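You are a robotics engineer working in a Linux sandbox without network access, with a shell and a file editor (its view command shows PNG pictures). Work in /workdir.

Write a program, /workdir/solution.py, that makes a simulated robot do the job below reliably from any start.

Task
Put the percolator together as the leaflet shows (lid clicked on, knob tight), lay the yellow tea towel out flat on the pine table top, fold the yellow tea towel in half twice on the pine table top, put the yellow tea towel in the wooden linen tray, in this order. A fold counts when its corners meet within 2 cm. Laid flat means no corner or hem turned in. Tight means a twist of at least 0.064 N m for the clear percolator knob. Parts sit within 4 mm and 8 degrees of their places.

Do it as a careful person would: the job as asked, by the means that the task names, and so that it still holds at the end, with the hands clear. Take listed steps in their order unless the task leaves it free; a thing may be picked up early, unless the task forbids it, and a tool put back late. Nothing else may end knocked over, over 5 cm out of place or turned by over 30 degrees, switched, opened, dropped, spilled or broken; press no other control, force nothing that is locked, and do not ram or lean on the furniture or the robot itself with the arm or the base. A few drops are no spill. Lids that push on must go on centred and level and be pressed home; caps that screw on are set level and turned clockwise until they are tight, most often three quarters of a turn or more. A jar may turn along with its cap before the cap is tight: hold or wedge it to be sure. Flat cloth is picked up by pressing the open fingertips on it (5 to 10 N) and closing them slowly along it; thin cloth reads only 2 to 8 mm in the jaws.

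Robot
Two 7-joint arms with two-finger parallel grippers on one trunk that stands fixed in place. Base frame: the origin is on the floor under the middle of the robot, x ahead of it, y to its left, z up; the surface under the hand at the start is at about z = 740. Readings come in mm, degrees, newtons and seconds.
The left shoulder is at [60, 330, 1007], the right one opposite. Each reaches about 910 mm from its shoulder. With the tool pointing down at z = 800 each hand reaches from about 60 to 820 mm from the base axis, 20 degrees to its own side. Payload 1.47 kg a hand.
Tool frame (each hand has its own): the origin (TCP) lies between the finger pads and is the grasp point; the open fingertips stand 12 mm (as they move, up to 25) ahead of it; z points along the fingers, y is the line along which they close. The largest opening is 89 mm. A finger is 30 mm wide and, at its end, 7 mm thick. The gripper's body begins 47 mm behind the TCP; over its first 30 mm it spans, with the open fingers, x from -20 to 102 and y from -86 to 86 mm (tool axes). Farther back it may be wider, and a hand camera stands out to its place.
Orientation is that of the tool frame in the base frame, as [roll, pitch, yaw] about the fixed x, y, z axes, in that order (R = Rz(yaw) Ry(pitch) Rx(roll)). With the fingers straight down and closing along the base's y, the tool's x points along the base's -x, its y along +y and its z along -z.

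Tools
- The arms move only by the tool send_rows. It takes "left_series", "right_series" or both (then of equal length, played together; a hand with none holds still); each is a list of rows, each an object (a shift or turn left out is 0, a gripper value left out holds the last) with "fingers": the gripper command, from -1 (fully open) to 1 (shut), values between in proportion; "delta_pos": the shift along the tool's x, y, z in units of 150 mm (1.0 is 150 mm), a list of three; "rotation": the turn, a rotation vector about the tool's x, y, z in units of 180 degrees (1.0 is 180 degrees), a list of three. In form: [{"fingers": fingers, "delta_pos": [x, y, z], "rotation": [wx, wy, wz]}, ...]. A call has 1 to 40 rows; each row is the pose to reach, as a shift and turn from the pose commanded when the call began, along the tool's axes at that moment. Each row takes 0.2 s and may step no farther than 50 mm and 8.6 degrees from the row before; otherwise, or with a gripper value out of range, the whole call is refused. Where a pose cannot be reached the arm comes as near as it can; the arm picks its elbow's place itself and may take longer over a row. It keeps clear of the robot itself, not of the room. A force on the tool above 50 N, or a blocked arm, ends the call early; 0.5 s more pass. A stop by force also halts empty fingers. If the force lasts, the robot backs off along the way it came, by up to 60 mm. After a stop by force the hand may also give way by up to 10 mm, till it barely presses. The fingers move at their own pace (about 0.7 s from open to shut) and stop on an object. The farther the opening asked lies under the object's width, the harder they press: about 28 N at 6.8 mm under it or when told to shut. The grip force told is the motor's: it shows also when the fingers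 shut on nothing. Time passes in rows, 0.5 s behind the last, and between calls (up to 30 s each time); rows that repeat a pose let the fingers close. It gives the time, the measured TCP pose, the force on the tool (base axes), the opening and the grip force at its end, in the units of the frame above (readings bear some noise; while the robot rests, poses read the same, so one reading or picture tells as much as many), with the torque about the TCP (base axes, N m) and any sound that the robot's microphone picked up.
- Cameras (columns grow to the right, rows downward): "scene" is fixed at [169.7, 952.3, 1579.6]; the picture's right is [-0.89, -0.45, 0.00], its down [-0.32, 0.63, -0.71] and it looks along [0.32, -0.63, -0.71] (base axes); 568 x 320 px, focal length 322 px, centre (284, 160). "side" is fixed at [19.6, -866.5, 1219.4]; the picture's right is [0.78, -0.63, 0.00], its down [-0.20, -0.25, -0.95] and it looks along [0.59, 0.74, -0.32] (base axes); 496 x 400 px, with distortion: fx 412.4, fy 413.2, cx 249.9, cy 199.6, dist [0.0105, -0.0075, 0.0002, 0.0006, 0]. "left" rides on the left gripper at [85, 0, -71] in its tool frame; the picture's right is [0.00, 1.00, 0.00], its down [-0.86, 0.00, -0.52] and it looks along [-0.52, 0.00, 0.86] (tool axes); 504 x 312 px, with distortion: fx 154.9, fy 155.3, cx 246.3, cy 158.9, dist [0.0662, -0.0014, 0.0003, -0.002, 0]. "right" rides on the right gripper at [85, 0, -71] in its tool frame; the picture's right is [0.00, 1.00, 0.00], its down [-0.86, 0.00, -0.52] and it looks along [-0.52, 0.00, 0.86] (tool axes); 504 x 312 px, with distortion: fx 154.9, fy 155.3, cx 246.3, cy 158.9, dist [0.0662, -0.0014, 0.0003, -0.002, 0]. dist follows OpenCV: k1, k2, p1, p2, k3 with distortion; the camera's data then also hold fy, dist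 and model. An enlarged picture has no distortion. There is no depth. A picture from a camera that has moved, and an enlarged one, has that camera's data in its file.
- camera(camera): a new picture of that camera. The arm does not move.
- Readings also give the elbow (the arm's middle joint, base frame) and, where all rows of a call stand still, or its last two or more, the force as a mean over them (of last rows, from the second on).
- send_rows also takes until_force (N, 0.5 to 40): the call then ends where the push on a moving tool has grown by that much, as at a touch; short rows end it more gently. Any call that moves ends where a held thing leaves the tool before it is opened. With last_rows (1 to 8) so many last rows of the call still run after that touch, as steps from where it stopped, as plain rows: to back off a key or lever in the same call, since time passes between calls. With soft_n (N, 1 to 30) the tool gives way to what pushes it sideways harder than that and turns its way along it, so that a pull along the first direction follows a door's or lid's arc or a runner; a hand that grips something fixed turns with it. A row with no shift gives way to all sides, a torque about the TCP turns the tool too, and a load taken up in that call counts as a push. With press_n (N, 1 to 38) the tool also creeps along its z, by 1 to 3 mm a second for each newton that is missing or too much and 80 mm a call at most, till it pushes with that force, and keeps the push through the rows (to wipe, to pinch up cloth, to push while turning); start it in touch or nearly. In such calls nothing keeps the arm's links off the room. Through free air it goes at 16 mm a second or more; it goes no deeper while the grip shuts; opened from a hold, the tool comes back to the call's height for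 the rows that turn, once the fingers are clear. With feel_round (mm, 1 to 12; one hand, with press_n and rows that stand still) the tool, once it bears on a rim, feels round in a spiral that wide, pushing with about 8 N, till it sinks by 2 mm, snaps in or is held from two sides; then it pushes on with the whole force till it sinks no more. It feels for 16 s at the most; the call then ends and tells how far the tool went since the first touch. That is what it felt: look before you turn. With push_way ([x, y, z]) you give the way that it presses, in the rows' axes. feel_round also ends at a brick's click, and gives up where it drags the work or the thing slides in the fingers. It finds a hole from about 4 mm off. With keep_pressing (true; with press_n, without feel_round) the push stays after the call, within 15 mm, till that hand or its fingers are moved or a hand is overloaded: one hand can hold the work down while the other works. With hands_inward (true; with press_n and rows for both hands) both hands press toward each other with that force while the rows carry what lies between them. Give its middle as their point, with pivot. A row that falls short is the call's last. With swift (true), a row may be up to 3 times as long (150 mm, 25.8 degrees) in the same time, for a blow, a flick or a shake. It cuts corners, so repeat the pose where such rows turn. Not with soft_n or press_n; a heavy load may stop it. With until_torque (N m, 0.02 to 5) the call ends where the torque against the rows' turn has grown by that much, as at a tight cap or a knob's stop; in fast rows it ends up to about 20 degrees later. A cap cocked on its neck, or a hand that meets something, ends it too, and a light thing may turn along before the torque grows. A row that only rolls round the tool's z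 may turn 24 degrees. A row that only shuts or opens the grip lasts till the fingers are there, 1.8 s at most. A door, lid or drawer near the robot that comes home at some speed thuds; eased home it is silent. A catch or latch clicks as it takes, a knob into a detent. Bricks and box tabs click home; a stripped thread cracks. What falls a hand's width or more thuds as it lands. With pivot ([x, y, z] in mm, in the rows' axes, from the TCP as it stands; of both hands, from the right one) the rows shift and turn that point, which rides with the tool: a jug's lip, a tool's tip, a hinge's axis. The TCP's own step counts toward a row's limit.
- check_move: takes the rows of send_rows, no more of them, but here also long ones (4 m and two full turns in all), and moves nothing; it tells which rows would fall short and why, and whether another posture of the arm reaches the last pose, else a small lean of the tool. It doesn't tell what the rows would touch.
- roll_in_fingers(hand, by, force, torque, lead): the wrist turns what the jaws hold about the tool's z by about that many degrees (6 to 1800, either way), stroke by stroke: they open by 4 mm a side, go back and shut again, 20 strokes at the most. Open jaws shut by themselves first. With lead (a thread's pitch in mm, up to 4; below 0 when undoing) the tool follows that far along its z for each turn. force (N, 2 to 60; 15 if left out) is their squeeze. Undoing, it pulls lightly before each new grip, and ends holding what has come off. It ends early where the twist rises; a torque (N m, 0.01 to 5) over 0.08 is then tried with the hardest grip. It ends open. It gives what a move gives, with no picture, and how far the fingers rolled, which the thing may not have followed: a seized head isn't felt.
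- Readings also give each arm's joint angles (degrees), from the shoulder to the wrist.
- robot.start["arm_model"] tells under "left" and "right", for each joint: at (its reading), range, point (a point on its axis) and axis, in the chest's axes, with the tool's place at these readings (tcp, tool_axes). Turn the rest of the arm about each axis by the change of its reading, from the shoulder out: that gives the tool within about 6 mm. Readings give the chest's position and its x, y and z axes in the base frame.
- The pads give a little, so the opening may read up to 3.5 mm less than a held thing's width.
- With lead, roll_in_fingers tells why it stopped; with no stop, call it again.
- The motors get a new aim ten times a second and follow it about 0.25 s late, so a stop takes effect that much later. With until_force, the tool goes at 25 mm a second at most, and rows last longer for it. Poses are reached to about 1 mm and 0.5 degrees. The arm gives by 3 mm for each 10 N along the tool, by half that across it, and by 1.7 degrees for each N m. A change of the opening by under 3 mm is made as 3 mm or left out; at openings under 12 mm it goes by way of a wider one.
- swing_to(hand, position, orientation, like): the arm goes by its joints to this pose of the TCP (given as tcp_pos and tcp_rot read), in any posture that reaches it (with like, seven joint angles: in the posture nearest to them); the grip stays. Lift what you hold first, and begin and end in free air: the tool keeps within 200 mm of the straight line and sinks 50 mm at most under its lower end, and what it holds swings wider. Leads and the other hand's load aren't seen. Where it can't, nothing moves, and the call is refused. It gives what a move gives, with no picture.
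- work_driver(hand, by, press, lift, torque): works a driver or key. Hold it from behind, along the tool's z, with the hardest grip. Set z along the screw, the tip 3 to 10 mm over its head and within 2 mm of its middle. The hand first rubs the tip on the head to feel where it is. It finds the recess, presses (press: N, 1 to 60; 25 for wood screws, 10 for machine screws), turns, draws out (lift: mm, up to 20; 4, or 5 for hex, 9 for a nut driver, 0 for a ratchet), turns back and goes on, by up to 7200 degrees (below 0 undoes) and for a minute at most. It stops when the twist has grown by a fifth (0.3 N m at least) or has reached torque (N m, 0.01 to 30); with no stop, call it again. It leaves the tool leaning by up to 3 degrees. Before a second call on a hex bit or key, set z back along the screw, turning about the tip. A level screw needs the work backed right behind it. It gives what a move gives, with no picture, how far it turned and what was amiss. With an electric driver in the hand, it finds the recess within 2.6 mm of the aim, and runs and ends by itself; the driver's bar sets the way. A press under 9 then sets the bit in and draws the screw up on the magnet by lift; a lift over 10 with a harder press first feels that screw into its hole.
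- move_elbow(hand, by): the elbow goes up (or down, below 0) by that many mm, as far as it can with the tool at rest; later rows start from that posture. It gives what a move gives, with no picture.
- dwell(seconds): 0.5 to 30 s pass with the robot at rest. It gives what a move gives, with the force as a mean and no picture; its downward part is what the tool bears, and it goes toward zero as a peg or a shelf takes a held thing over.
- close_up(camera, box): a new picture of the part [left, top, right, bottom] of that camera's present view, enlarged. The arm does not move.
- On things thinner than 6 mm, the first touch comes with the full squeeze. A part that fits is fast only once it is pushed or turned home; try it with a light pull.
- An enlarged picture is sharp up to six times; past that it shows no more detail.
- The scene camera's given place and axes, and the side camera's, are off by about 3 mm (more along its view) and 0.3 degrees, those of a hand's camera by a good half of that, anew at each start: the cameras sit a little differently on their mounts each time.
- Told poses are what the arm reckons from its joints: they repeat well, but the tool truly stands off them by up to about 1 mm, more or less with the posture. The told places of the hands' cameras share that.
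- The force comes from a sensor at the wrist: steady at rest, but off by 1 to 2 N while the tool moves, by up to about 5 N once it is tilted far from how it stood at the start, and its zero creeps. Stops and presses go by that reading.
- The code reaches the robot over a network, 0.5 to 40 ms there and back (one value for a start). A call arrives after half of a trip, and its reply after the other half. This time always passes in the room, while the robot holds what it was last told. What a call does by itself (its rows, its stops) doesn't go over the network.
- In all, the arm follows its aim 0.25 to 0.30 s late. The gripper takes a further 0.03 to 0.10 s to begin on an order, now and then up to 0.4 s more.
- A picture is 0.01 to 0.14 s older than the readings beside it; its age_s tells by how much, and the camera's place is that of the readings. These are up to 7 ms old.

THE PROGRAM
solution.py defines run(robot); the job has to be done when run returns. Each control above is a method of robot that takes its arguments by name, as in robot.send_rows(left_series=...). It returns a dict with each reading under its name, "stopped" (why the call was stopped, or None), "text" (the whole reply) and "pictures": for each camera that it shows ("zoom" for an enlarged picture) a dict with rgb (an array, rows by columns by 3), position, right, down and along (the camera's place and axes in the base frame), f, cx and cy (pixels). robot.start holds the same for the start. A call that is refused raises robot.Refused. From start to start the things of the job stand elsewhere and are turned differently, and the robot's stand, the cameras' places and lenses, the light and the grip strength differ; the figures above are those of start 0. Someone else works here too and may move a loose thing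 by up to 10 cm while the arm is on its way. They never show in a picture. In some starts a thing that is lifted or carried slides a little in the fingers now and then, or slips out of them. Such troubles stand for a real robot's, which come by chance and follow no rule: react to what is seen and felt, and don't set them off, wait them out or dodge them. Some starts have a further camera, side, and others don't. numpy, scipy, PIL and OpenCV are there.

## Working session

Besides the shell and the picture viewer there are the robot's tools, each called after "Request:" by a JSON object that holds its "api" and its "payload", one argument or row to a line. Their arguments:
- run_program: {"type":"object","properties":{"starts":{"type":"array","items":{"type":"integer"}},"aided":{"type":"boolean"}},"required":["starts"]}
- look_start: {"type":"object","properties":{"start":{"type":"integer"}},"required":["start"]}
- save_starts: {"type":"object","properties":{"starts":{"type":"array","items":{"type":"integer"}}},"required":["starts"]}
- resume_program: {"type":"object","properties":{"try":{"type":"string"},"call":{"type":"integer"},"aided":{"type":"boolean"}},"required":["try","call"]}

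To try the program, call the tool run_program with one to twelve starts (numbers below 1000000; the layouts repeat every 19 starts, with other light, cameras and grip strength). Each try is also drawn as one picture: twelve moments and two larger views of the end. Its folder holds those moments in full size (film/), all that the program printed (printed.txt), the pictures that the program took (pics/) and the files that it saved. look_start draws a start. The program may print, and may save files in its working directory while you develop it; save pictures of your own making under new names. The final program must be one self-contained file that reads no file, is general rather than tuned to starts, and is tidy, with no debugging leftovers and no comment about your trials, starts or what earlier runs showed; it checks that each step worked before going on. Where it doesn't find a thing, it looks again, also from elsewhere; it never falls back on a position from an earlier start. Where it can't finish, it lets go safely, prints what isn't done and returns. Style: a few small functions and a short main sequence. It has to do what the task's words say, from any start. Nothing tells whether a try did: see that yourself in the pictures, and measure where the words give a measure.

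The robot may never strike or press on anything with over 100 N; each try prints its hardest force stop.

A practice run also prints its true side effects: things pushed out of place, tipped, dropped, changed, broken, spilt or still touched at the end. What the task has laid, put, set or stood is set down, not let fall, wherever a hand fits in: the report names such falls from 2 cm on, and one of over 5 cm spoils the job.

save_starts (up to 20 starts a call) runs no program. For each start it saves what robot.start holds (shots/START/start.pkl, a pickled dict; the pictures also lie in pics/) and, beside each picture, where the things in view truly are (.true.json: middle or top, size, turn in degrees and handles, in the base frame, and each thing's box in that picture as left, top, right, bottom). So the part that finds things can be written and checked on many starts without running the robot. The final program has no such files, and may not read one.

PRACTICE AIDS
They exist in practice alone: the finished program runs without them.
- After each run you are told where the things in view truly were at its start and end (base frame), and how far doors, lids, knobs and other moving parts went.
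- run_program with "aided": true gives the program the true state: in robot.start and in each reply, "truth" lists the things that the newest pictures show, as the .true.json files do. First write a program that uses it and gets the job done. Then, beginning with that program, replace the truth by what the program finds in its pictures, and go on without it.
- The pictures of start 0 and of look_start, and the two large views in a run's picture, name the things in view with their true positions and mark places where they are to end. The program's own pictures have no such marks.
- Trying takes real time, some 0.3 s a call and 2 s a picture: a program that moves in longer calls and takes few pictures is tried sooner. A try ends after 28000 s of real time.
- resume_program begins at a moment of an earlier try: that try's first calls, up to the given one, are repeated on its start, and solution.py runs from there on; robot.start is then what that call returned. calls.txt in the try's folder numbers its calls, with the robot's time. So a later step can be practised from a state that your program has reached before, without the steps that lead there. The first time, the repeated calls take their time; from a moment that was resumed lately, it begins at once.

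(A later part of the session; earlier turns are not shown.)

Request:
{"api": "run_program", "payload": {
  "starts": [126,127,128,129,130,131,132,133,134,135,136,137]
}}

```text
start 126: the program ran to its end; ended at 1230 s after 662 calls; force stops 0; side effects: none; picture: runs/094_start126/film.png
truly, at the start (base frame, mm): percolator pot middle [561.0, 339.0, 802.0], turned -48.0 degrees; pump stem middle [406.0, 251.0, 808.0], turned -87.0 degrees; grounds basket middle [399.0, 343.0, 764.0], turned -87.0 degrees; spreader plate middle [296.0, 260.0, 750.0], turned -87.0 degrees; percolator lid middle [293.0, 385.0, 756.0], turned -87.0 degrees; clear percolator knob middle [397.0, 432.0, 758.0], turned -87.0 degrees; yellow tea towel middle [452.0, -18.0, 765.0], its own corners [[366.0, -88.0, 741.0], [435.0, 27.0, 743.0], [410.0, 65.0, 742.0], [537.0, -123.0, 741.0]], 21% lying open; pine table top top [620.0, -2.0, 740.0], turned 90.0 degrees; linen box top [452.0, -253.0, 746.0], turned -83.0 degrees; draining tray middle [344.0, 338.0, 746.0], turned -87.0 degrees; wooden linen tray middle [452.0, -253.0, 762.0], turned -83.0 degrees; percolator leaflet middle [720.0, -2.0, 873.0], turned -90.0 degrees
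truly, at the end (base frame, mm): percolator pot middle [572.0, 335.0, 802.0], turned -73.0 degrees; pump stem middle [570.0, 344.0, 808.0], turned -98.0 degrees; grounds basket middle [570.0, 344.0, 834.0], turned -113.0 degrees; spreader plate middle [571.0, 344.0, 860.0], turned -93.0 degrees; percolator lid middle [570.0, 345.0, 872.0], turned -124.0 degrees; clear percolator knob middle [570.0, 345.0, 887.0], turned 56.0 degrees; yellow tea towel middle [448.0, -258.0, 749.0], its own corners [[526.0, -154.0, 753.0], [529.0, -153.0, 750.0], [530.0, -154.0, 748.0], [523.0, -154.0, 761.0]], 26% lying open; pine table top top [620.0, -2.0, 740.0], turned 90.0 degrees; linen box top [451.0, -254.0, 746.0], turned -82.0 degrees; draining tray middle [344.0, 338.0, 746.0], turned -87.0 degrees; wooden linen tray middle [451.0, -254.0, 762.0], turned -82.0 degrees; ginger tin middle [385.0, -735.0, 778.0], turned -95.0 degrees; nutmeg tin middle [465.0, -735.0, 778.0], turned -84.0 degrees; swivel spout middle [650.0, 555.0, 792.0], turned -90.0 degrees

start 127: the program ran to its end; ended at 959 s after 562 calls; force stops 0; side effects: none; picture: runs/094_start127/film.png
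truly, at the start (base frame, mm): percolator pot middle [539.0, 283.0, 802.0], turned 103.0 degrees; pump stem middle [396.0, 270.0, 808.0], turned -95.0 degrees; grounds basket middle [401.0, 362.0, 764.0], turned -95.0 degrees; spreader plate middle [288.0, 294.0, 750.0], turned -95.0 degrees; percolator lid middle [302.0, 418.0, 756.0], turned -95.0 degrees; clear percolator knob middle [412.0, 451.0, 758.0], turned -95.0 degrees; yellow tea towel middle [446.0, 49.0, 768.0], its own corners [[354.0, -13.0, 741.0], [435.0, 108.0, 741.0], [387.0, 149.0, 741.0], [505.0, -71.0, 741.0]], 21% lying open; pine table top top [620.0, 48.0, 740.0], turned 90.0 degrees; linen box top [421.0, -291.0, 746.0], turned -97.0 degrees; percolator leaflet middle [720.0, 48.0, 873.0], turned -90.0 degrees; wooden linen tray middle [421.0, -291.0, 762.0], turned -97.0 degrees; draining tray middle [346.0, 364.0, 746.0], turned -95.0 degrees
truly, at the end (base frame, mm): percolator pot middle [552.0, 280.0, 802.0], turned 88.0 degrees; pump stem middle [553.0, 270.0, 808.0], turned -106.0 degrees; grounds basket middle [552.0, 271.0, 834.0], turned -121.0 degrees; spreader plate middle [553.0, 270.0, 860.0], turned -106.0 degrees; percolator lid middle [552.0, 270.0, 872.0], turned -119.0 degrees; clear percolator knob middle [552.0, 270.0, 887.0], turned 50.0 degrees; yellow tea towel middle [412.0, -301.0, 749.0], its own corners [[523.0, -227.0, 755.0], [521.0, -228.0, 749.0], [522.0, -228.0, 747.0], [515.0, -228.0, 756.0]], 26% lying open; pine table top top [620.0, 48.0, 740.0], turned 90.0 degrees; linen box top [417.0, -290.0, 746.0], turned -96.0 degrees; draining tray middle [346.0, 364.0, 746.0], turned -95.0 degrees; wooden linen tray middle [417.0, -290.0, 762.0], turned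 -96.0 degrees; ginger tin middle [385.0, -685.0, 778.0], turned -95.0 degrees; nutmeg tin middle [465.0, -685.0, 778.0], turned -84.0 degrees; moving label middle [605.0, -665.0, 815.0], turned -90.0 degrees

start 128: the program ran to its end; ended at 3888 s after 2016 calls; force stops 2, the hardest at 275 N; side effects: pressed on the robot itself with the arm or base; picture: runs/094_start128/film.png
truly, at the start (base frame, mm): percolator pot middle [592.0, 458.0, 802.0], turned -95.0 degrees; pump stem middle [425.0, 320.0, 808.0], turned -97.0 degrees; grounds basket middle [433.0, 412.0, 764.0], turned -97.0 degrees; spreader plate middle [318.0, 348.0, 750.0], turned -97.0 degrees; percolator lid middle [336.0, 471.0, 756.0], turned -97.0 degrees; clear percolator knob middle [447.0, 500.0, 758.0], turned -97.0 degrees; yellow tea towel middle [423.0, 42.0, 767.0], its own corners [[333.0, -22.0, 741.0], [399.0, 74.0, 741.0], [370.0, 124.0, 741.0], [503.0, -60.0, 741.0]], 20% lying open; pine table top top [620.0, 98.0, 740.0], turned 90.0 degrees; linen box top [430.0, -255.0, 746.0], turned -97.0 degrees; percolator leaflet middle [670.0, 143.0, 873.0], turned -80.0 degrees; draining tray middle [378.0, 416.0, 746.0], turned -97.0 degrees; wooden linen tray middle [430.0, -255.0, 762.0], turned -97.0 degrees
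truly, at the end (base frame, mm): percolator pot middle [602.0, 456.0, 802.0], turned -123.0 degrees; pump stem middle [606.0, 465.0, 808.0], turned -103.0 degrees; grounds basket middle [606.0, 466.0, 834.0], turned -119.0 degrees; spreader plate middle [606.0, 466.0, 860.0], turned -118.0 degrees; percolator lid middle [607.0, 464.0, 872.0], turned -137.0 degrees; clear percolator knob middle [607.0, 464.0, 887.0], turned 47.0 degrees; yellow tea towel middle [419.0, -271.0, 750.0], its own corners [[534.0, -208.0, 749.0], [527.0, -208.0, 750.0], [539.0, -220.0, 753.0], [537.0, -220.0, 751.0]], 26% lying open; pine table top top [620.0, 98.0, 740.0], turned 90.0 degrees; linen box top [423.0, -254.0, 746.0], turned -97.0 degrees; draining tray middle [378.0, 416.0, 746.0], turned -97.0 degrees; ginger tin middle [385.0, -635.0, 778.0], turned -95.0 degrees; nutmeg tin middle [465.0, -635.0, 778.0], turned -84.0 degrees; wooden linen tray middle [423.0, -254.0, 762.0], turned -97.0 degrees; moving label middle [605.0, -615.0, 815.0], turned -90.0 degrees; paprika tin middle [390.0, -730.0, 778.0], turned -86.0 degrees; oregano tin middle [470.0, -730.0, 778.0], turned -93.0 degrees

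start 129: the program ran to its end; ended at 833 s after 490 calls; force stops 0; side effects: none; picture: runs/094_start129/film.png
truly, at the start (base frame, mm): percolator pot middle [606.0, 266.0, 802.0], turned 86.0 degrees; pump stem middle [476.0, 191.0, 808.0], turned -81.0 degrees; grounds basket middle [459.0, 282.0, 764.0], turned -81.0 degrees; spreader plate middle [366.0, 188.0, 750.0], turned -81.0 degrees; percolator lid middle [349.0, 312.0, 756.0], turned -81.0 degrees; clear percolator knob middle [447.0, 371.0, 758.0], turned -81.0 degrees; yellow tea towel middle [463.0, -31.0, 768.0], its own corners [[381.0, -101.0, 741.0], [449.0, 25.0, 741.0], [402.0, 39.0, 741.0], [544.0, -154.0, 741.0]], 23% lying open; pine table top top [670.0, -2.0, 740.0], turned 90.0 degrees; linen box top [463.0, -290.0, 746.0], turned -79.0 degrees; draining tray middle [405.0, 271.0, 746.0], turned -81.0 degrees; wooden linen tray middle [463.0, -290.0, 762.0], turned -79.0 degrees; percolator leaflet middle [770.0, -2.0, 873.0], turned -90.0 degrees
truly, at the end (base frame, mm): percolator pot middle [622.0, 255.0, 802.0], turned 61.0 degrees; pump stem middle [618.0, 247.0, 808.0], turned -94.0 degrees; grounds basket middle [619.0, 247.0, 834.0], turned -107.0 degrees; spreader plate middle [618.0, 247.0, 860.0], turned -88.0 degrees; percolator lid middle [617.0, 247.0, 872.0], turned -110.0 degrees; clear percolator knob middle [617.0, 247.0, 887.0], turned 60.0 degrees; yellow tea towel middle [458.0, -295.0, 749.0], its own corners [[555.0, -204.0, 752.0], [551.0, -203.0, 748.0], [547.0, -201.0, 747.0], [547.0, -197.0, 757.0]], 26% lying open; pine table top top [670.0, -2.0, 740.0], turned 90.0 degrees; linen box top [458.0, -290.0, 746.0],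 turned -79.0 degrees; wooden linen tray middle [458.0, -290.0, 762.0], turned -79.0 degrees; draining tray middle [405.0, 271.0, 746.0], turned -81.0 degrees; ginger tin middle [435.0, -735.0, 778.0], turned -95.0 degrees

start 130: the program ran to its end; ended at 906 s after 518 calls; force stops 0; side effects: none; picture: runs/094_start130/film.png
truly, at the start (base frame, mm): percolator pot middle [596.0, 311.0, 802.0], turned -80.0 degrees; pump stem middle [407.0, 247.0, 808.0], turned -87.0 degrees; grounds basket middle [400.0, 340.0, 764.0], turned -87.0 degrees; spreader plate middle [297.0, 257.0, 750.0], turned -87.0 degrees; percolator lid middle [295.0, 382.0, 756.0], turned -87.0 degrees; clear percolator knob middle [399.0, 429.0, 758.0], turned -87.0 degrees; yellow tea towel middle [385.0, -25.0, 768.0], its own corners [[306.0, -89.0, 741.0], [376.0, 28.0, 741.0], [331.0, 61.0, 741.0], [475.0, -124.0, 741.0]], 21% lying open; pine table top top [620.0, -2.0, 740.0], turned 90.0 degrees; linen box top [416.0, -283.0, 746.0], turned -116.0 degrees; wooden linen tray middle [416.0, -283.0, 762.0], turned -116.0 degrees; draining tray middle [345.0, 335.0, 746.0], turned -87.0 degrees
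truly, at the end (base frame, mm): percolator pot middle [610.0, 308.0, 802.0], turned -105.0 degrees; pump stem middle [613.0, 317.0, 808.0], turned -100.0 degrees; grounds basket middle [613.0, 317.0, 834.0], turned -115.0 degrees; spreader plate middle [613.0, 317.0, 860.0], turned -96.0 degrees; percolator lid middle [612.0, 317.0, 872.0], turned -129.0 degrees; clear percolator knob middle [612.0, 317.0, 887.0], turned 51.0 degrees; yellow tea towel middle [400.0, -280.0, 749.0], its own corners [[529.0, -248.0, 750.0], [526.0, -249.0, 748.0], [523.0, -244.0, 747.0], [522.0, -244.0, 753.0]], 26% lying open; pine table top top [620.0, -2.0, 740.0], turned 90.0 degrees; linen box top [411.0, -283.0, 746.0], turned -116.0 degrees; draining tray middle [345.0, 335.0, 746.0], turned -87.0 degrees; wooden linen tray middle [411.0, -283.0, 762.0], turned -116.0 degrees; ginger tin middle [385.0, -735.0, 778.0], turned -95.0 degrees; nutmeg tin middle [465.0, -735.0, 778.0], turned -84.0 degrees; swivel spout middle [650.0, 555.0, 792.0], turned -90.0 degrees

start 131: the program ran to its end; ended at 4642 s after 2219 calls; force stops 2, the hardest at 50 N; side effects: linen box was pushed out of place; picture: runs/094_start131/film.png
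truly, at the start (base frame, mm): percolator pot middle [551.0, 424.0, 802.0], turned -40.0 degrees; pump stem middle [396.0, 291.0, 808.0], turned -89.0 degrees; grounds basket middle [392.0, 384.0, 764.0], turned -89.0 degrees; spreader plate middle [286.0, 305.0, 750.0], turned -89.0 degrees; percolator lid middle [289.0, 430.0, 756.0], turned -89.0 degrees; clear percolator knob middle [395.0, 473.0, 758.0], turned -89.0 degrees; yellow tea towel middle [483.0, 62.0, 767.0], its own corners [[384.0, 20.0, 741.0], [481.0, 116.0, 741.0], [457.0, 159.0, 759.0], [541.0, -46.0, 741.0]], 22% lying open; pine table top top [620.0, 48.0, 740.0], turned 90.0 degrees; linen box top [386.0, -236.0, 746.0], turned -96.0 degrees; percolator leaflet middle [696.0, 47.0, 873.0], turned -93.0 degrees; wooden linen tray middle [386.0, -236.0, 762.0], turned -96.0 degrees; draining tray middle [337.0, 380.0, 746.0], turned -89.0 degrees
truly, at the end (base frame, mm): percolator pot middle [568.0, 424.0, 802.0], turned -58.0 degrees; pump stem middle [563.0, 432.0, 808.0], turned -89.0 degrees; grounds basket middle [563.0, 432.0, 834.0], turned -105.0 degrees; spreader plate middle [563.0, 432.0, 860.0], turned -89.0 degrees; percolator lid middle [562.0, 432.0, 872.0], turned -113.0 degrees; clear percolator knob middle [562.0, 432.0, 887.0], turned 61.0 degrees; yellow tea towel middle [504.0, -70.0, 747.0], its own corners [[306.0, -238.0, 741.0], [463.0, -42.0, 741.0], [584.0, 118.0, 743.0], [594.0, -249.0, 753.0]], 56% lying open; pine table top top [620.0, 48.0, 740.0], turned 90.0 degrees; linen box top [399.0, -468.0, 746.0], turned -90.0 degrees; wooden linen tray middle [399.0, -468.0, 762.0], turned -90.0 degrees; draining tray middle [337.0, 380.0, 746.0], turned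 -89.0 degrees; ginger tin middle [385.0, -685.0, 778.0], turned -95.0 degrees; nutmeg tin middle [465.0, -685.0, 778.0], turned -84.0 degrees; moving label middle [605.0, -665.0, 815.0], turned -90.0 degrees
Stopped: the towel would not lie flat. Not done: lay the towel flat; fold it twice; put it in the linen tray; slide that tray back to its place.

start 132: the program ran to its end; ended at 1580 s after 873 calls; force stops 0; side effects: none; picture: runs/094_start132/film.png
truly, at the start (base frame, mm): percolator pot middle [590.0, 469.0, 802.0], turned -137.0 degrees; pump stem middle [404.0, 316.0, 808.0], turned -89.0 degrees; grounds basket middle [399.0, 409.0, 764.0], turned -89.0 degrees; spreader plate middle [293.0, 329.0, 750.0], turned -89.0 degrees; percolator lid middle [295.0, 454.0, 756.0], turned -89.0 degrees; clear percolator knob middle [400.0, 498.0, 758.0], turned -89.0 degrees; yellow tea towel middle [401.0, 70.0, 765.0], its own corners [[308.0, 19.0, 741.0], [395.0, 129.0, 741.0], [334.0, 159.0, 741.0], [500.0, -21.0, 741.0]], 21% lying open; linen box top [377.0, -230.0, 746.0], turned -92.0 degrees; draining tray middle [344.0, 405.0, 746.0], turned -89.0 degrees; percolator leaflet middle [667.0, 105.0, 873.0], turned -82.0 degrees; swivel spout middle [650.0, 655.0, 792.0], turned -90.0 degrees; spout rest middle [653.0, 655.0, 763.0], turned -90.0 degrees; wooden linen tray middle [377.0, -230.0, 762.0], turned -92.0 degrees; nylon bearing ring middle [555.0, 755.0, 744.0], turned -90.0 degrees
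truly, at the end (base frame, mm): percolator pot middle [605.0, 470.0, 802.0], turned -167.0 degrees; pump stem middle [614.0, 471.0, 808.0], turned -102.0 degrees; grounds basket middle [614.0, 471.0, 834.0], turned -118.0 degrees; spreader plate middle [614.0, 470.0, 860.0], turned -104.0 degrees; percolator lid middle [615.0, 472.0, 872.0], turned -132.0 degrees; clear percolator knob middle [615.0, 472.0, 887.0], turned 50.0 degrees; yellow tea towel middle [373.0, -232.0, 750.0], its own corners [[474.0, -152.0, 760.0], [461.0, -138.0, 747.0], [471.0, -140.0, 747.0], [473.0, -152.0, 758.0]], 26% lying open; pine table top top [620.0, 98.0, 740.0], turned 90.0 degrees; linen box top [372.0, -228.0, 746.0], turned -91.0 degrees; draining tray middle [344.0, 405.0, 746.0], turned -89.0 degrees; ginger tin middle [385.0, -635.0, 778.0], turned -95.0 degrees; nutmeg tin middle [465.0, -635.0, 778.0], turned -84.0 degrees; wooden linen tray middle [372.0, -228.0, 762.0], turned -91.0 degrees; paprika tin middle [390.0, -730.0, 778.0], turned -86.0 degrees; moving label middle [605.0, -615.0, 815.0], turned -90.0 degrees; oregano tin middle [470.0, -730.0, 778.0], turned -93.0 degrees

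start 133: the program ran to its end; ended at 876 s after 505 calls; force stops 0; side effects: none; picture: runs/094_start133/film.png
truly, at the start (base frame, mm): percolator pot middle [642.0, 453.0, 802.0], turned -110.0 degrees; pump stem middle [478.0, 328.0, 808.0], turned -87.0 degrees; grounds basket middle [470.0, 421.0, 764.0], turned -87.0 degrees; spreader plate middle [367.0, 337.0, 750.0], turned -87.0 degrees; percolator lid middle [365.0, 462.0, 756.0], turned -87.0 degrees; clear percolator knob middle [468.0, 510.0, 758.0], turned -87.0 degrees; yellow tea towel middle [495.0, 66.0, 764.0], its own corners [[411.0, -12.0, 741.0], [472.0, 118.0, 741.0], [432.0, 136.0, 741.0], [576.0, -43.0, 741.0]], 21% lying open; pine table top top [670.0, 98.0, 740.0], turned 90.0 degrees; linen box top [506.0, -154.0, 746.0], turned -92.0 degrees; wooden linen tray middle [506.0, -154.0, 762.0], turned -92.0 degrees; draining tray middle [415.0, 415.0, 746.0], turned -87.0 degrees; percolator leaflet middle [770.0, 98.0, 873.0], turned -90.0 degrees
truly, at the end (base frame, mm): percolator pot middle [656.0, 450.0, 802.0], turned -131.0 degrees; pump stem middle [663.0, 457.0, 808.0], turned -95.0 degrees; grounds basket middle [663.0, 457.0, 834.0], turned -108.0 degrees; spreader plate middle [663.0, 457.0, 860.0], turned -97.0 degrees; percolator lid middle [662.0, 458.0, 872.0], turned -117.0 degrees; clear percolator knob middle [662.0, 458.0, 887.0], turned 60.0 degrees; yellow tea towel middle [502.0, -164.0, 750.0], its own corners [[605.0, -82.0, 747.0], [602.0, -93.0, 755.0], [612.0, -96.0, 755.0], [611.0, -90.0, 747.0]], 27% lying open; pine table top top [670.0, 98.0, 740.0], turned 90.0 degrees; linen box top [500.0, -156.0, 746.0],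 turned -91.0 degrees; draining tray middle [415.0, 415.0, 746.0], turned -87.0 degrees; ginger tin middle [435.0, -635.0, 778.0], turned -95.0 degrees; nutmeg tin middle [515.0, -635.0, 778.0], turned -84.0 degrees; paprika tin middle [440.0, -730.0, 778.0], turned -86.0 degrees

start 134: the program ran to its end; ended at 1866 s after 1006 calls; force stops 0; side effects: none; picture: runs/094_start134/film.png
truly, at the start (base frame, mm): percolator pot middle [595.0, 433.0, 802.0], turned -15.0 degrees; pump stem middle [396.0, 312.0, 808.0], turned -94.0 degrees; grounds basket middle [398.0, 405.0, 764.0], turned -94.0 degrees; spreader plate middle [287.0, 333.0, 750.0], turned -94.0 degrees; percolator lid middle [298.0, 458.0, 756.0], turned -94.0 degrees; clear percolator knob middle [407.0, 493.0, 758.0], turned -94.0 degrees; yellow tea towel middle [445.0, 68.0, 768.0], its own corners [[354.0, 24.0, 741.0], [444.0, 117.0, 741.0], [386.0, 158.0, 741.0], [504.0, -56.0, 741.0]], 21% lying open; linen box top [448.0, -255.0, 746.0], turned -82.0 degrees; wooden linen tray middle [448.0, -255.0, 762.0], turned -82.0 degrees; percolator leaflet middle [660.0, 111.0, 873.0], turned -95.0 degrees; draining tray middle [343.0, 405.0, 746.0], turned -94.0 degrees
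truly, at the end (base frame, mm): percolator pot middle [611.0, 425.0, 802.0], turned -43.0 degrees; pump stem middle [604.0, 431.0, 808.0], turned -106.0 degrees; grounds basket middle [603.0, 430.0, 834.0], turned -122.0 degrees; spreader plate middle [604.0, 430.0, 860.0], turned -118.0 degrees; percolator lid middle [604.0, 432.0, 872.0], turned -138.0 degrees; clear percolator knob middle [604.0, 432.0, 887.0], turned 46.0 degrees; yellow tea towel middle [434.0, -258.0, 749.0], its own corners [[525.0, -164.0, 755.0], [518.0, -158.0, 753.0], [516.0, -156.0, 747.0], [517.0, -165.0, 755.0]], 26% lying open; pine table top top [620.0, 98.0, 740.0], turned 90.0 degrees; linen box top [439.0, -252.0, 746.0], turned -81.0 degrees; draining tray middle [343.0, 405.0, 746.0], turned -93.0 degrees; ginger tin middle [385.0, -635.0, 778.0], turned -95.0 degrees; nutmeg tin middle [465.0, -635.0, 778.0], turned -84.0 degrees; wooden linen tray middle [439.0, -252.0, 762.0], turned -81.0 degrees; moving label middle [605.0, -615.0, 815.0], turned -90.0 degrees; paprika tin middle [390.0, -730.0, 778.0], turned -86.0 degrees; oregano tin middle [470.0, -730.0, 778.0], turned -93.0 degrees

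start 135: the program ran to its end; ended at 915 s after 524 calls; force stops 0; side effects: none; picture: runs/094_start135/film.png
truly, at the start (base frame, mm): percolator pot middle [570.0, 303.0, 802.0], turned 85.0 degrees; pump stem middle [438.0, 140.0, 808.0], turned -85.0 degrees; grounds basket middle [427.0, 232.0, 764.0], turned -85.0 degrees; spreader plate middle [327.0, 146.0, 750.0], turned -85.0 degrees; percolator lid middle [321.0, 271.0, 756.0], turned -85.0 degrees; clear percolator knob middle [423.0, 321.0, 758.0], turned -85.0 degrees; yellow tea towel middle [436.0, -98.0, 770.0], its own corners [[349.0, -153.0, 741.0], [428.0, -42.0, 741.0], [373.0, -4.0, 741.0], [545.0, -186.0, 781.0]], 19% lying open; pine table top top [620.0, -52.0, 740.0], turned 90.0 degrees; linen box top [427.0, -305.0, 746.0], turned -66.0 degrees; draining tray middle [373.0, 225.0, 746.0], turned -85.0 degrees; wooden linen tray middle [427.0, -305.0, 762.0], turned -66.0 degrees; percolator leaflet middle [720.0, -52.0, 873.0], turned -90.0 degrees
truly, at the end (base frame, mm): percolator pot middle [592.0, 300.0, 802.0], turned 60.0 degrees; pump stem middle [588.0, 291.0, 808.0], turned -89.0 degrees; grounds basket middle [588.0, 291.0, 834.0], turned -99.0 degrees; spreader plate middle [588.0, 290.0, 860.0], turned -79.0 degrees; percolator lid middle [587.0, 291.0, 872.0], turned -101.0 degrees; clear percolator knob middle [587.0, 291.0, 887.0], turned 67.0 degrees; yellow tea towel middle [428.0, -323.0, 750.0], its own corners [[493.0, -211.0, 762.0], [480.0, -206.0, 747.0], [493.0, -207.0, 752.0], [488.0, -211.0, 761.0]], 26% lying open; pine table top top [620.0, -52.0, 740.0], turned 90.0 degrees; linen box top [427.0, -307.0, 746.0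], turned -66.0 degrees; wooden linen tray middle [427.0, -307.0, 762.0], turned -66.0 degrees; draining tray middle [373.0, 225.0, 746.0], turned -85.0 degrees; nylon bearing ring middle [555.0, 605.0, 744.0], turned -90.0 degrees; swivel spout middle [650.0, 505.0, 792.0], turned -90.0 degrees

start 136: the program ran to its end; ended at 1022 s after 597 calls; force stops 0; side effects: none; picture: runs/094_start136/film.png
truly, at the start (base frame, mm): percolator pot middle [641.0, 378.0, 802.0], turned 130.0 degrees; pump stem middle [479.0, 236.0, 808.0], turned -80.0 degrees; grounds basket middle [460.0, 328.0, 764.0], turned -80.0 degrees; spreader plate middle [368.0, 232.0, 750.0], turned -80.0 degrees; percolator lid middle [350.0, 356.0, 756.0], turned -80.0 degrees; clear percolator knob middle [448.0, 416.0, 758.0], turned -80.0 degrees; yellow tea towel middle [508.0, -11.0, 766.0], its own corners [[423.0, -80.0, 741.0], [499.0, 39.0, 741.0], [454.0, 68.0, 761.0], [606.0, -95.0, 741.0]], 20% lying open; pine table top top [670.0, -2.0, 740.0], turned 90.0 degrees; linen box top [453.0, -307.0, 746.0], turned -97.0 degrees; draining tray middle [406.0, 315.0, 746.0], turned -80.0 degrees; swivel spout middle [700.0, 555.0, 792.0], turned -90.0 degrees; wooden linen tray middle [453.0, -307.0, 762.0], turned -97.0 degrees; spout rest middle [703.0, 555.0, 763.0], turned -90.0 degrees
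truly, at the end (base frame, mm): percolator pot middle [657.0, 375.0, 802.0], turned 112.0 degrees; pump stem middle [661.0, 365.0, 808.0], turned -81.0 degrees; grounds basket middle [661.0, 365.0, 834.0], turned -91.0 degrees; spreader plate middle [661.0, 365.0, 860.0], turned -81.0 degrees; percolator lid middle [661.0, 366.0, 872.0], turned -89.0 degrees; clear percolator knob middle [661.0, 366.0, 887.0], turned 74.0 degrees; yellow tea towel middle [448.0, -310.0, 750.0], its own corners [[562.0, -245.0, 754.0], [561.0, -247.0, 752.0], [563.0, -247.0, 747.0], [555.0, -239.0, 753.0]], 26% lying open; pine table top top [670.0, -2.0, 740.0], turned 90.0 degrees; linen box top [447.0, -306.0, 746.0], turned -96.0 degrees; draining tray middle [407.0, 315.0, 746.0], turned -80.0 degrees; wooden linen tray middle [447.0, -306.0, 762.0], turned -96.0 degrees; ginger tin middle [435.0, -735.0, 778.0], turned -95.0 degrees

start 137: the program ran to its end; ended at 995 s after 569 calls; force stops 0; side effects: none; picture: runs/094_start137/film.png
truly, at the start (base frame, mm): percolator pot middle [597.0, 314.0, 802.0], turned -53.0 degrees; pump stem middle [441.0, 218.0, 808.0], turned -92.0 degrees; grounds basket middle [442.0, 311.0, 764.0], turned -92.0 degrees; spreader plate middle [332.0, 237.0, 750.0], turned -92.0 degrees; percolator lid middle [341.0, 362.0, 756.0], turned -92.0 degrees; clear percolator knob middle [448.0, 400.0, 758.0], turned -92.0 degrees; yellow tea towel middle [431.0, -59.0, 765.0], its own corners [[345.0, -129.0, 741.0], [420.0, 2.0, 741.0], [378.0, 32.0, 744.0], [528.0, -143.0, 741.0]], 20% lying open; pine table top top [670.0, -2.0, 740.0], turned 90.0 degrees; linen box top [485.0, -324.0, 746.0], turned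 -85.0 degrees; wooden linen tray middle [485.0, -324.0, 762.0], turned -85.0 degrees; percolator leaflet middle [766.0, -23.0, 873.0], turned -91.0 degrees; draining tray middle [387.0, 310.0, 746.0], turned -92.0 degrees
truly, at the end (base frame, mm): percolator pot middle [612.0, 312.0, 802.0], turned -82.0 degrees; pump stem middle [611.0, 321.0, 808.0], turned -105.0 degrees; grounds basket middle [611.0, 321.0, 834.0], turned -119.0 degrees; spreader plate middle [611.0, 321.0, 860.0], turned -103.0 degrees; percolator lid middle [611.0, 322.0, 872.0], turned -129.0 degrees; clear percolator knob middle [611.0, 322.0, 887.0], turned 51.0 degrees; yellow tea towel middle [476.0, -329.0, 749.0], its own corners [[576.0, -246.0, 755.0], [568.0, -237.0, 748.0], [565.0, -236.0, 747.0], [569.0, -251.0, 764.0]], 26% lying open; pine table top top [670.0, -2.0, 740.0], turned 90.0 degrees; linen box top [482.0, -324.0, 746.0], turned -85.0 degrees; draining tray middle [387.0, 310.0, 746.0], turned -92.0 degrees; wooden linen tray middle [482.0, -324.0, 762.0], turned -85.0 degrees; ginger tin middle [435.0, -735.0, 778.0], turned -95.0 degrees
```

```bash
cd /workdir; ls runs/094_start128 | head; head -c 600 runs/094_start128/calls.txt; echo; grep -n -i -E "stop|force" runs/094_start128/calls.txt | grep -v until_force | head -20 | cut -c1-300; echo; grep -n -i -E "stop|force" runs/094_start131/calls.txt | grep -v until_force | head | cut -c1-300; cat dev/t46.py; cat dev/p1_arms.py
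```

```text
calls.txt
film
film.png
pics
printed.txt
solution.py
1 1.0 s dwell
2 2.3 s swing_to
3 3.6 s send_rows
4 3.6 s camera
5 3.6 s close_up
6 3.6 s camera
7 3.6 s close_up
8 7.1 s send_rows
9 7.1 s camera
10 7.2 s close_up
11 12.9 s send_rows
12 12.9 s camera
13 12.9 s close_up
14 18.7 s send_rows
15 18.7 s camera
16 18.7 s close_up
17 21.1 s send_rows
18 21.1 s camera
19 21.1 s close_up
20 23.3 s send_rows
21 23.3 s camera
22 23.3 s close_up
23 26.4 s send_rows
24 27.4 s send_rows
25 30.5 s send_rows
26 30.5 s camera
27 30.6 s close_up
28 32.5 s send_rows
29 32.5 s camera
30 32.5 s close_up
31 33.6 s send_rows
32 40.7 s send_rows
33 41.6 s send_rows


# timeline montage of an unaided try: t46.py rundir [first] [last]
import sys,os; sys.path.insert(0,'/workdir/dev')
from off import *
import final_a as S
d=sys.argv[1]; T={int(l.split()[0]):float(l.split()[1]) for l in open(d+'/calls.txt') if l.split()[0].isdigit()}
fs=sorted(glob.glob(d+'/pics/*_zoom.json'),key=lambda f:int(os.path.basename(f).split('_')[0]))
N=[int(os.path.basename(f).split('_')[0]) for f in fs]; ims=[]
C=[(int(l.split()[0]),float(l.split()[1])) for l in open(d+'/calls.txt') if 'close_up' in l]; T=dict(zip(N,C))
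for f,n in zip(fs,N):
    if n<235 or n+2 in N: continue
    j=json.load(open(f)); p=loadpic(f[:-5]+'.png'); V=S.View(p,np.zeros(3)); left=os.path.exists(f"{d}/pics/{n-1:03d}_left.png")
    if not left and j['position'][2]>1000: continue
    if left:
        r=np.r_[(V.size/2-V.centre)/V.focal,1]@V.axes; c=V.eye[:2]+r[:2]*(742-V.eye[2])/r[2]
        h=np.array([215,260]) if n-2 in N else np.array([250,330])
        if n-2 not in N and j['position'][2]<1170: h=np.array([170,170])
        im=np.ascontiguousarray(S.Plan([V],c-h,c+h,742,2.0).rgb[::-1,::-1])
    else: im=p['rgb']
    im=cv2.resize(im,(150,124),interpolation=cv2.INTER_AREA); cv2.putText(im,f"{n} c{T[n][0]} {T[n][1]:.0f}s",(2,11),0,0.4,(0,0,255),1); ims.append(im)
sheet(ims,12,out=sys.argv[2]); print(len(ims))
# ---------------------------------------------------------------- moving the arms

def pose(xy, z, yaw, lean=(0.0, 0.0)):
    """A hand pose: place, turn about the vertical, and the way the fingers lean (degrees).

    At yaw 0 the fingers close along y and the camera is on the robot's side."""
    return np.array([xy[0], xy[1], z, yaw, lean[0], lean[1]], float)


def axes_of(p):
    lean = Rotation.from_rotvec([p[5], -p[4], 0.0], degrees=True)
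    return (lean * Rotation.from_euler("z", p[3], degrees=True)).as_matrix() @ np.diag([-1.0, 1.0, -1.0])


def raised(p, dz):
    return p + [0, 0, dz, 0, 0, 0]


def shifted(p, xy):
    return p + [xy[0], xy[1], 0, 0, 0, 0]


def turned(p, angle):
    return p + [0, 0, 0, angle, 0, 0]


def fingertip(gap):
    """How far the fingertips stand ahead of the TCP at this opening."""
    return 25.0 - 13.0 * ((gap - 10.0) / 79.0) ** 2


class Arms:
    """The robot's controls, with poses in the base frame."""

    def __init__(self, robot):
        self.robot = robot
        self.now = robot.dwell(seconds=0.5)
        self.shoulder = {h: np.array(self.now["chest position"][:2]) + [60.0, 330.0 * SIDE[h]] for h in HANDS}
        self.aim = {h: self.pose(h) for h in HANDS}
        self.camera_shift = {h: np.zeros(3) for h in HANDS}

    def axes(self, hand):
        return Rotation.from_euler("xyz", self.now[hand + "_tcp_rot"], degrees=True).as_matrix()

    def place(self, hand):
        return np.array(self.now[hand + "_tcp_pos"], float)

    def gap(self, hand):
        return self.now[hand + "_finger_gap"]

    def force(self, hand):
        return np.array(self.now[hand + "_contact_force"], float)

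    def wrist(self, hand, xy, yaw):
        """The last joint's angle that this yaw takes with the elbow up."""
        return SIDE[hand] * (yaw - heading(np.asarray(xy[:2]) - self.shoulder[hand])) - 180.0

    def yaw_for(self, hand, xy, wrist):
        return SIDE[hand] * (wrist - self.wrist(hand, xy, 0.0))

    def easy_yaw(self, hand, xy, yaw, period=360.0, wrist=0.0):
        """The yaw, give or take whole periods, that leaves the last joint nearest to `wrist`."""
        return yaw - SIDE[hand] * period * round((self.wrist(hand, xy, yaw) - wrist) / period)

    def pose(self, hand):
        axes, place = self.axes(hand), self.place(hand)
        flat = axes[:2, 2]
        lean = flat / max(norm(flat), 1e-9) * np.degrees(np.arctan2(norm(flat), -axes[2, 2]))
        yaw = heading(Rotation.from_rotvec([-lean[1], lean[0], 0], degrees=True).apply(-axes[:, 0]))
        return pose(place, place[2], self.easy_yaw(hand, place, yaw, wrist=self.now[hand + "_joint angles"][6]), lean)

    def call(self, control, hands, goals=None, **arguments):
        """Use a control, and keep track of the poses that the next rows will start from."""
        try:
            self.now = getattr(self.robot, control)(**arguments)
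        except self.robot.Refused as refusal:
            raise Failed(f"the robot refused a move ({refusal})")
        if self.now["stopped"] and "as was ask" not in self.now["stopped"] and "torque" not in self.now["stopped"]: say(self, 'STOP ' + control)  #DBG
        for hand in hands:
            found = self.pose(hand)
            goal = goals[hand] if goals and not self.now["stopped"] else found
            self.aim[hand] = goal + 0.3 * (found - goal) if norm(found - goal) < 2.0 else found
        return self.now["stopped"]

    def rows(self, hand, poses, gaps):
        place, axes = self.aim[hand][:3], axes_of(self.aim[hand])
        rows = []
        for p, gap in zip(poses, gaps):
            row = {"delta_pos": (axes.T @ (p[:3] - place) / 150.0).tolist(),
                   "rotation": (Rotation.from_matrix(axes.T @ axes_of(p)).as_rotvec() / np.pi).tolist()}
            if gap is not None:
                row["fingers"] = float(np.clip(1.0 - 2.0 * gap / OPEN, -1.0, 1.0))
            rows.append(row)
        return rows

    def trace(self, ways, speed, spin):
        """Cut each hand's way points into rows that the hands play together."""
        last = {h: self.aim[h] for h in ways}
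        out = {h: [] for h in ways}
        for goals in zip(*ways.values()):
            steps = [g - last[h] for h, g in zip(ways, goals)]
            seconds = max(max(norm(s[:3]) / speed, (abs(s[3]) + norm(s[4:])) / spin) for s in steps)
            count = max(1, int(np.ceil(seconds / 0.2)))
            for h, s in zip(ways, steps):
                out[h] += [last[h] + s * k / count for k in range(1, count + 1)]
                last[h] = last[h] + s
        return {h: poses + poses[-1:] for h, poses in out.items()}

    def move(self, ways, speed=220.0, gap=None, spin=40.0, **options):
        """Take one or both hands through their way points; returns why it stopped, or None."""
        poses = self.trace({h: np.atleast_2d(w) for h, w in ways.items()}, speed, spin)
        total = len(next(iter(poses.values())))
        size = int(np.ceil(total / np.ceil(total / 40)))
        for first in range(0, total, size):
            part = {h: p[first:first + size] for h, p in poses.items()}
            series = {h + "_series": self.rows(h, p, [gap] * size) for h, p in part.items()}
            if self.call("send_rows", part, {h: p[-1] for h, p in part.items()}, **series, **options):
                return self.now["stopped"]
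            if any(norm(self.place(h) - p[-1][:3]) > 15 for h, p in part.items()):
                log('SHORT', [(h[0], self.place(h).astype(int), p[-1].astype(int)) for h, p in part.items()], [str(v)[8:90] for k, v in self.now.items() if 'reach' in k])  #DBG
                return "out of reach"
        return None

    def travel(self, goals, height, **options):
        """Go up to a safe height, across, and down to the goals."""
        def lifted(p):
            return raised(p, max(0.0, height - p[2]))
        return self.move({h: [lifted(self.aim[h]), lifted(goal), goal] for h, goal in goals.items()}, **options)

    def fingers(self, hands, gaps, **options):
        gaps = np.atleast_1d(gaps)
        series = {h + "_series": self.rows(h, [self.aim[h]] * len(gaps), gaps) for h in hands}
        return self.call("send_rows", hands, None if options else self.aim, **series, **options)

    def work_fingers(self, strokes, press):
        """Open or shut slowly while pressing down; a stroke is (first gap, last gap, the hand's shift meanwhile)."""
        count = max(1, int(max(abs(last - first) for first, last, _ in strokes.values()) / 5))
        shares = np.clip(np.arange(count + 4) / count, 0, 1)
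        series = {}
        for hand, (first, last, shift) in strokes.items():
            gaps = first + (last - first) * np.r_[0, shares[:-1]]
            series[hand + "_series"] = self.rows(hand, [shifted(self.aim[hand], share * shift) for share in shares],
                                                 np.where(gaps < 13, 0.0, gaps))
        return self.call("send_rows", strokes, **series, press_n=press)

    def swing(self, hand, goal):
        """Go by the joints, and arrive with the elbow up."""
        reach = heading(goal[:2] - self.shoulder[hand]) * -SIDE[hand]
        like = [reach, 5.0, 0.0, 105.0, 0.0, 75.0, float(np.clip(self.wrist(hand, goal, goal[3]), -170, 170))]
        turn = Rotation.from_matrix(axes_of(goal)).as_euler("xyz", degrees=True)
        try:
            self.call("swing_to", [hand], {hand: goal}, hand=hand, position=goal[:3].tolist(),
                      orientation=turn.tolist(), like=like)
        except Failed:
            log('SWING REFUSED', hand, goal)  #DBG
            self.move({hand: goal})

    def wait(self, seconds):
        self.call("dwell", [], seconds=seconds)

    def picture(self, hand, points=None):
        """The hand camera's picture, or the part of it that shows these points, enlarged."""
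        shift = self.axes(hand) @ self.camera_shift[hand]
        whole = View(self.robot.camera(camera=hand)["pictures"][hand], shift)
        if points is None:
            return whole
        return View(self.robot.close_up(camera=hand, box=whole.box_round(points))["pictures"]["zoom"], shift)
```

```bash
cd /workdir && (python3 dev/t46.py runs/094_start128 m0.png & python3 dev/t46.py runs/094_start131 m1.png & wait); cat runs/094_start128/printed.txt; awk 'NR>1{d=$2-p; if(d>14) print $0, d} {p=$2}' runs/094_start128/calls.txt | awk '$1>230' | head -40; grep -v -E "send_rows$|camera$|close_up$|swing_to$|dwell$" runs/094_start128/calls.txt | head; ls runs/094_start128/film
```

```text
97
102
00_0s.png
01_78s.png
02_160s.png
03_409s.png
04_698s.png
05_960s.png
06_1313s.png
07_1792s.png
08_2325s.png
09_2861s.png
10_3343s.png
11_3888s.png
```

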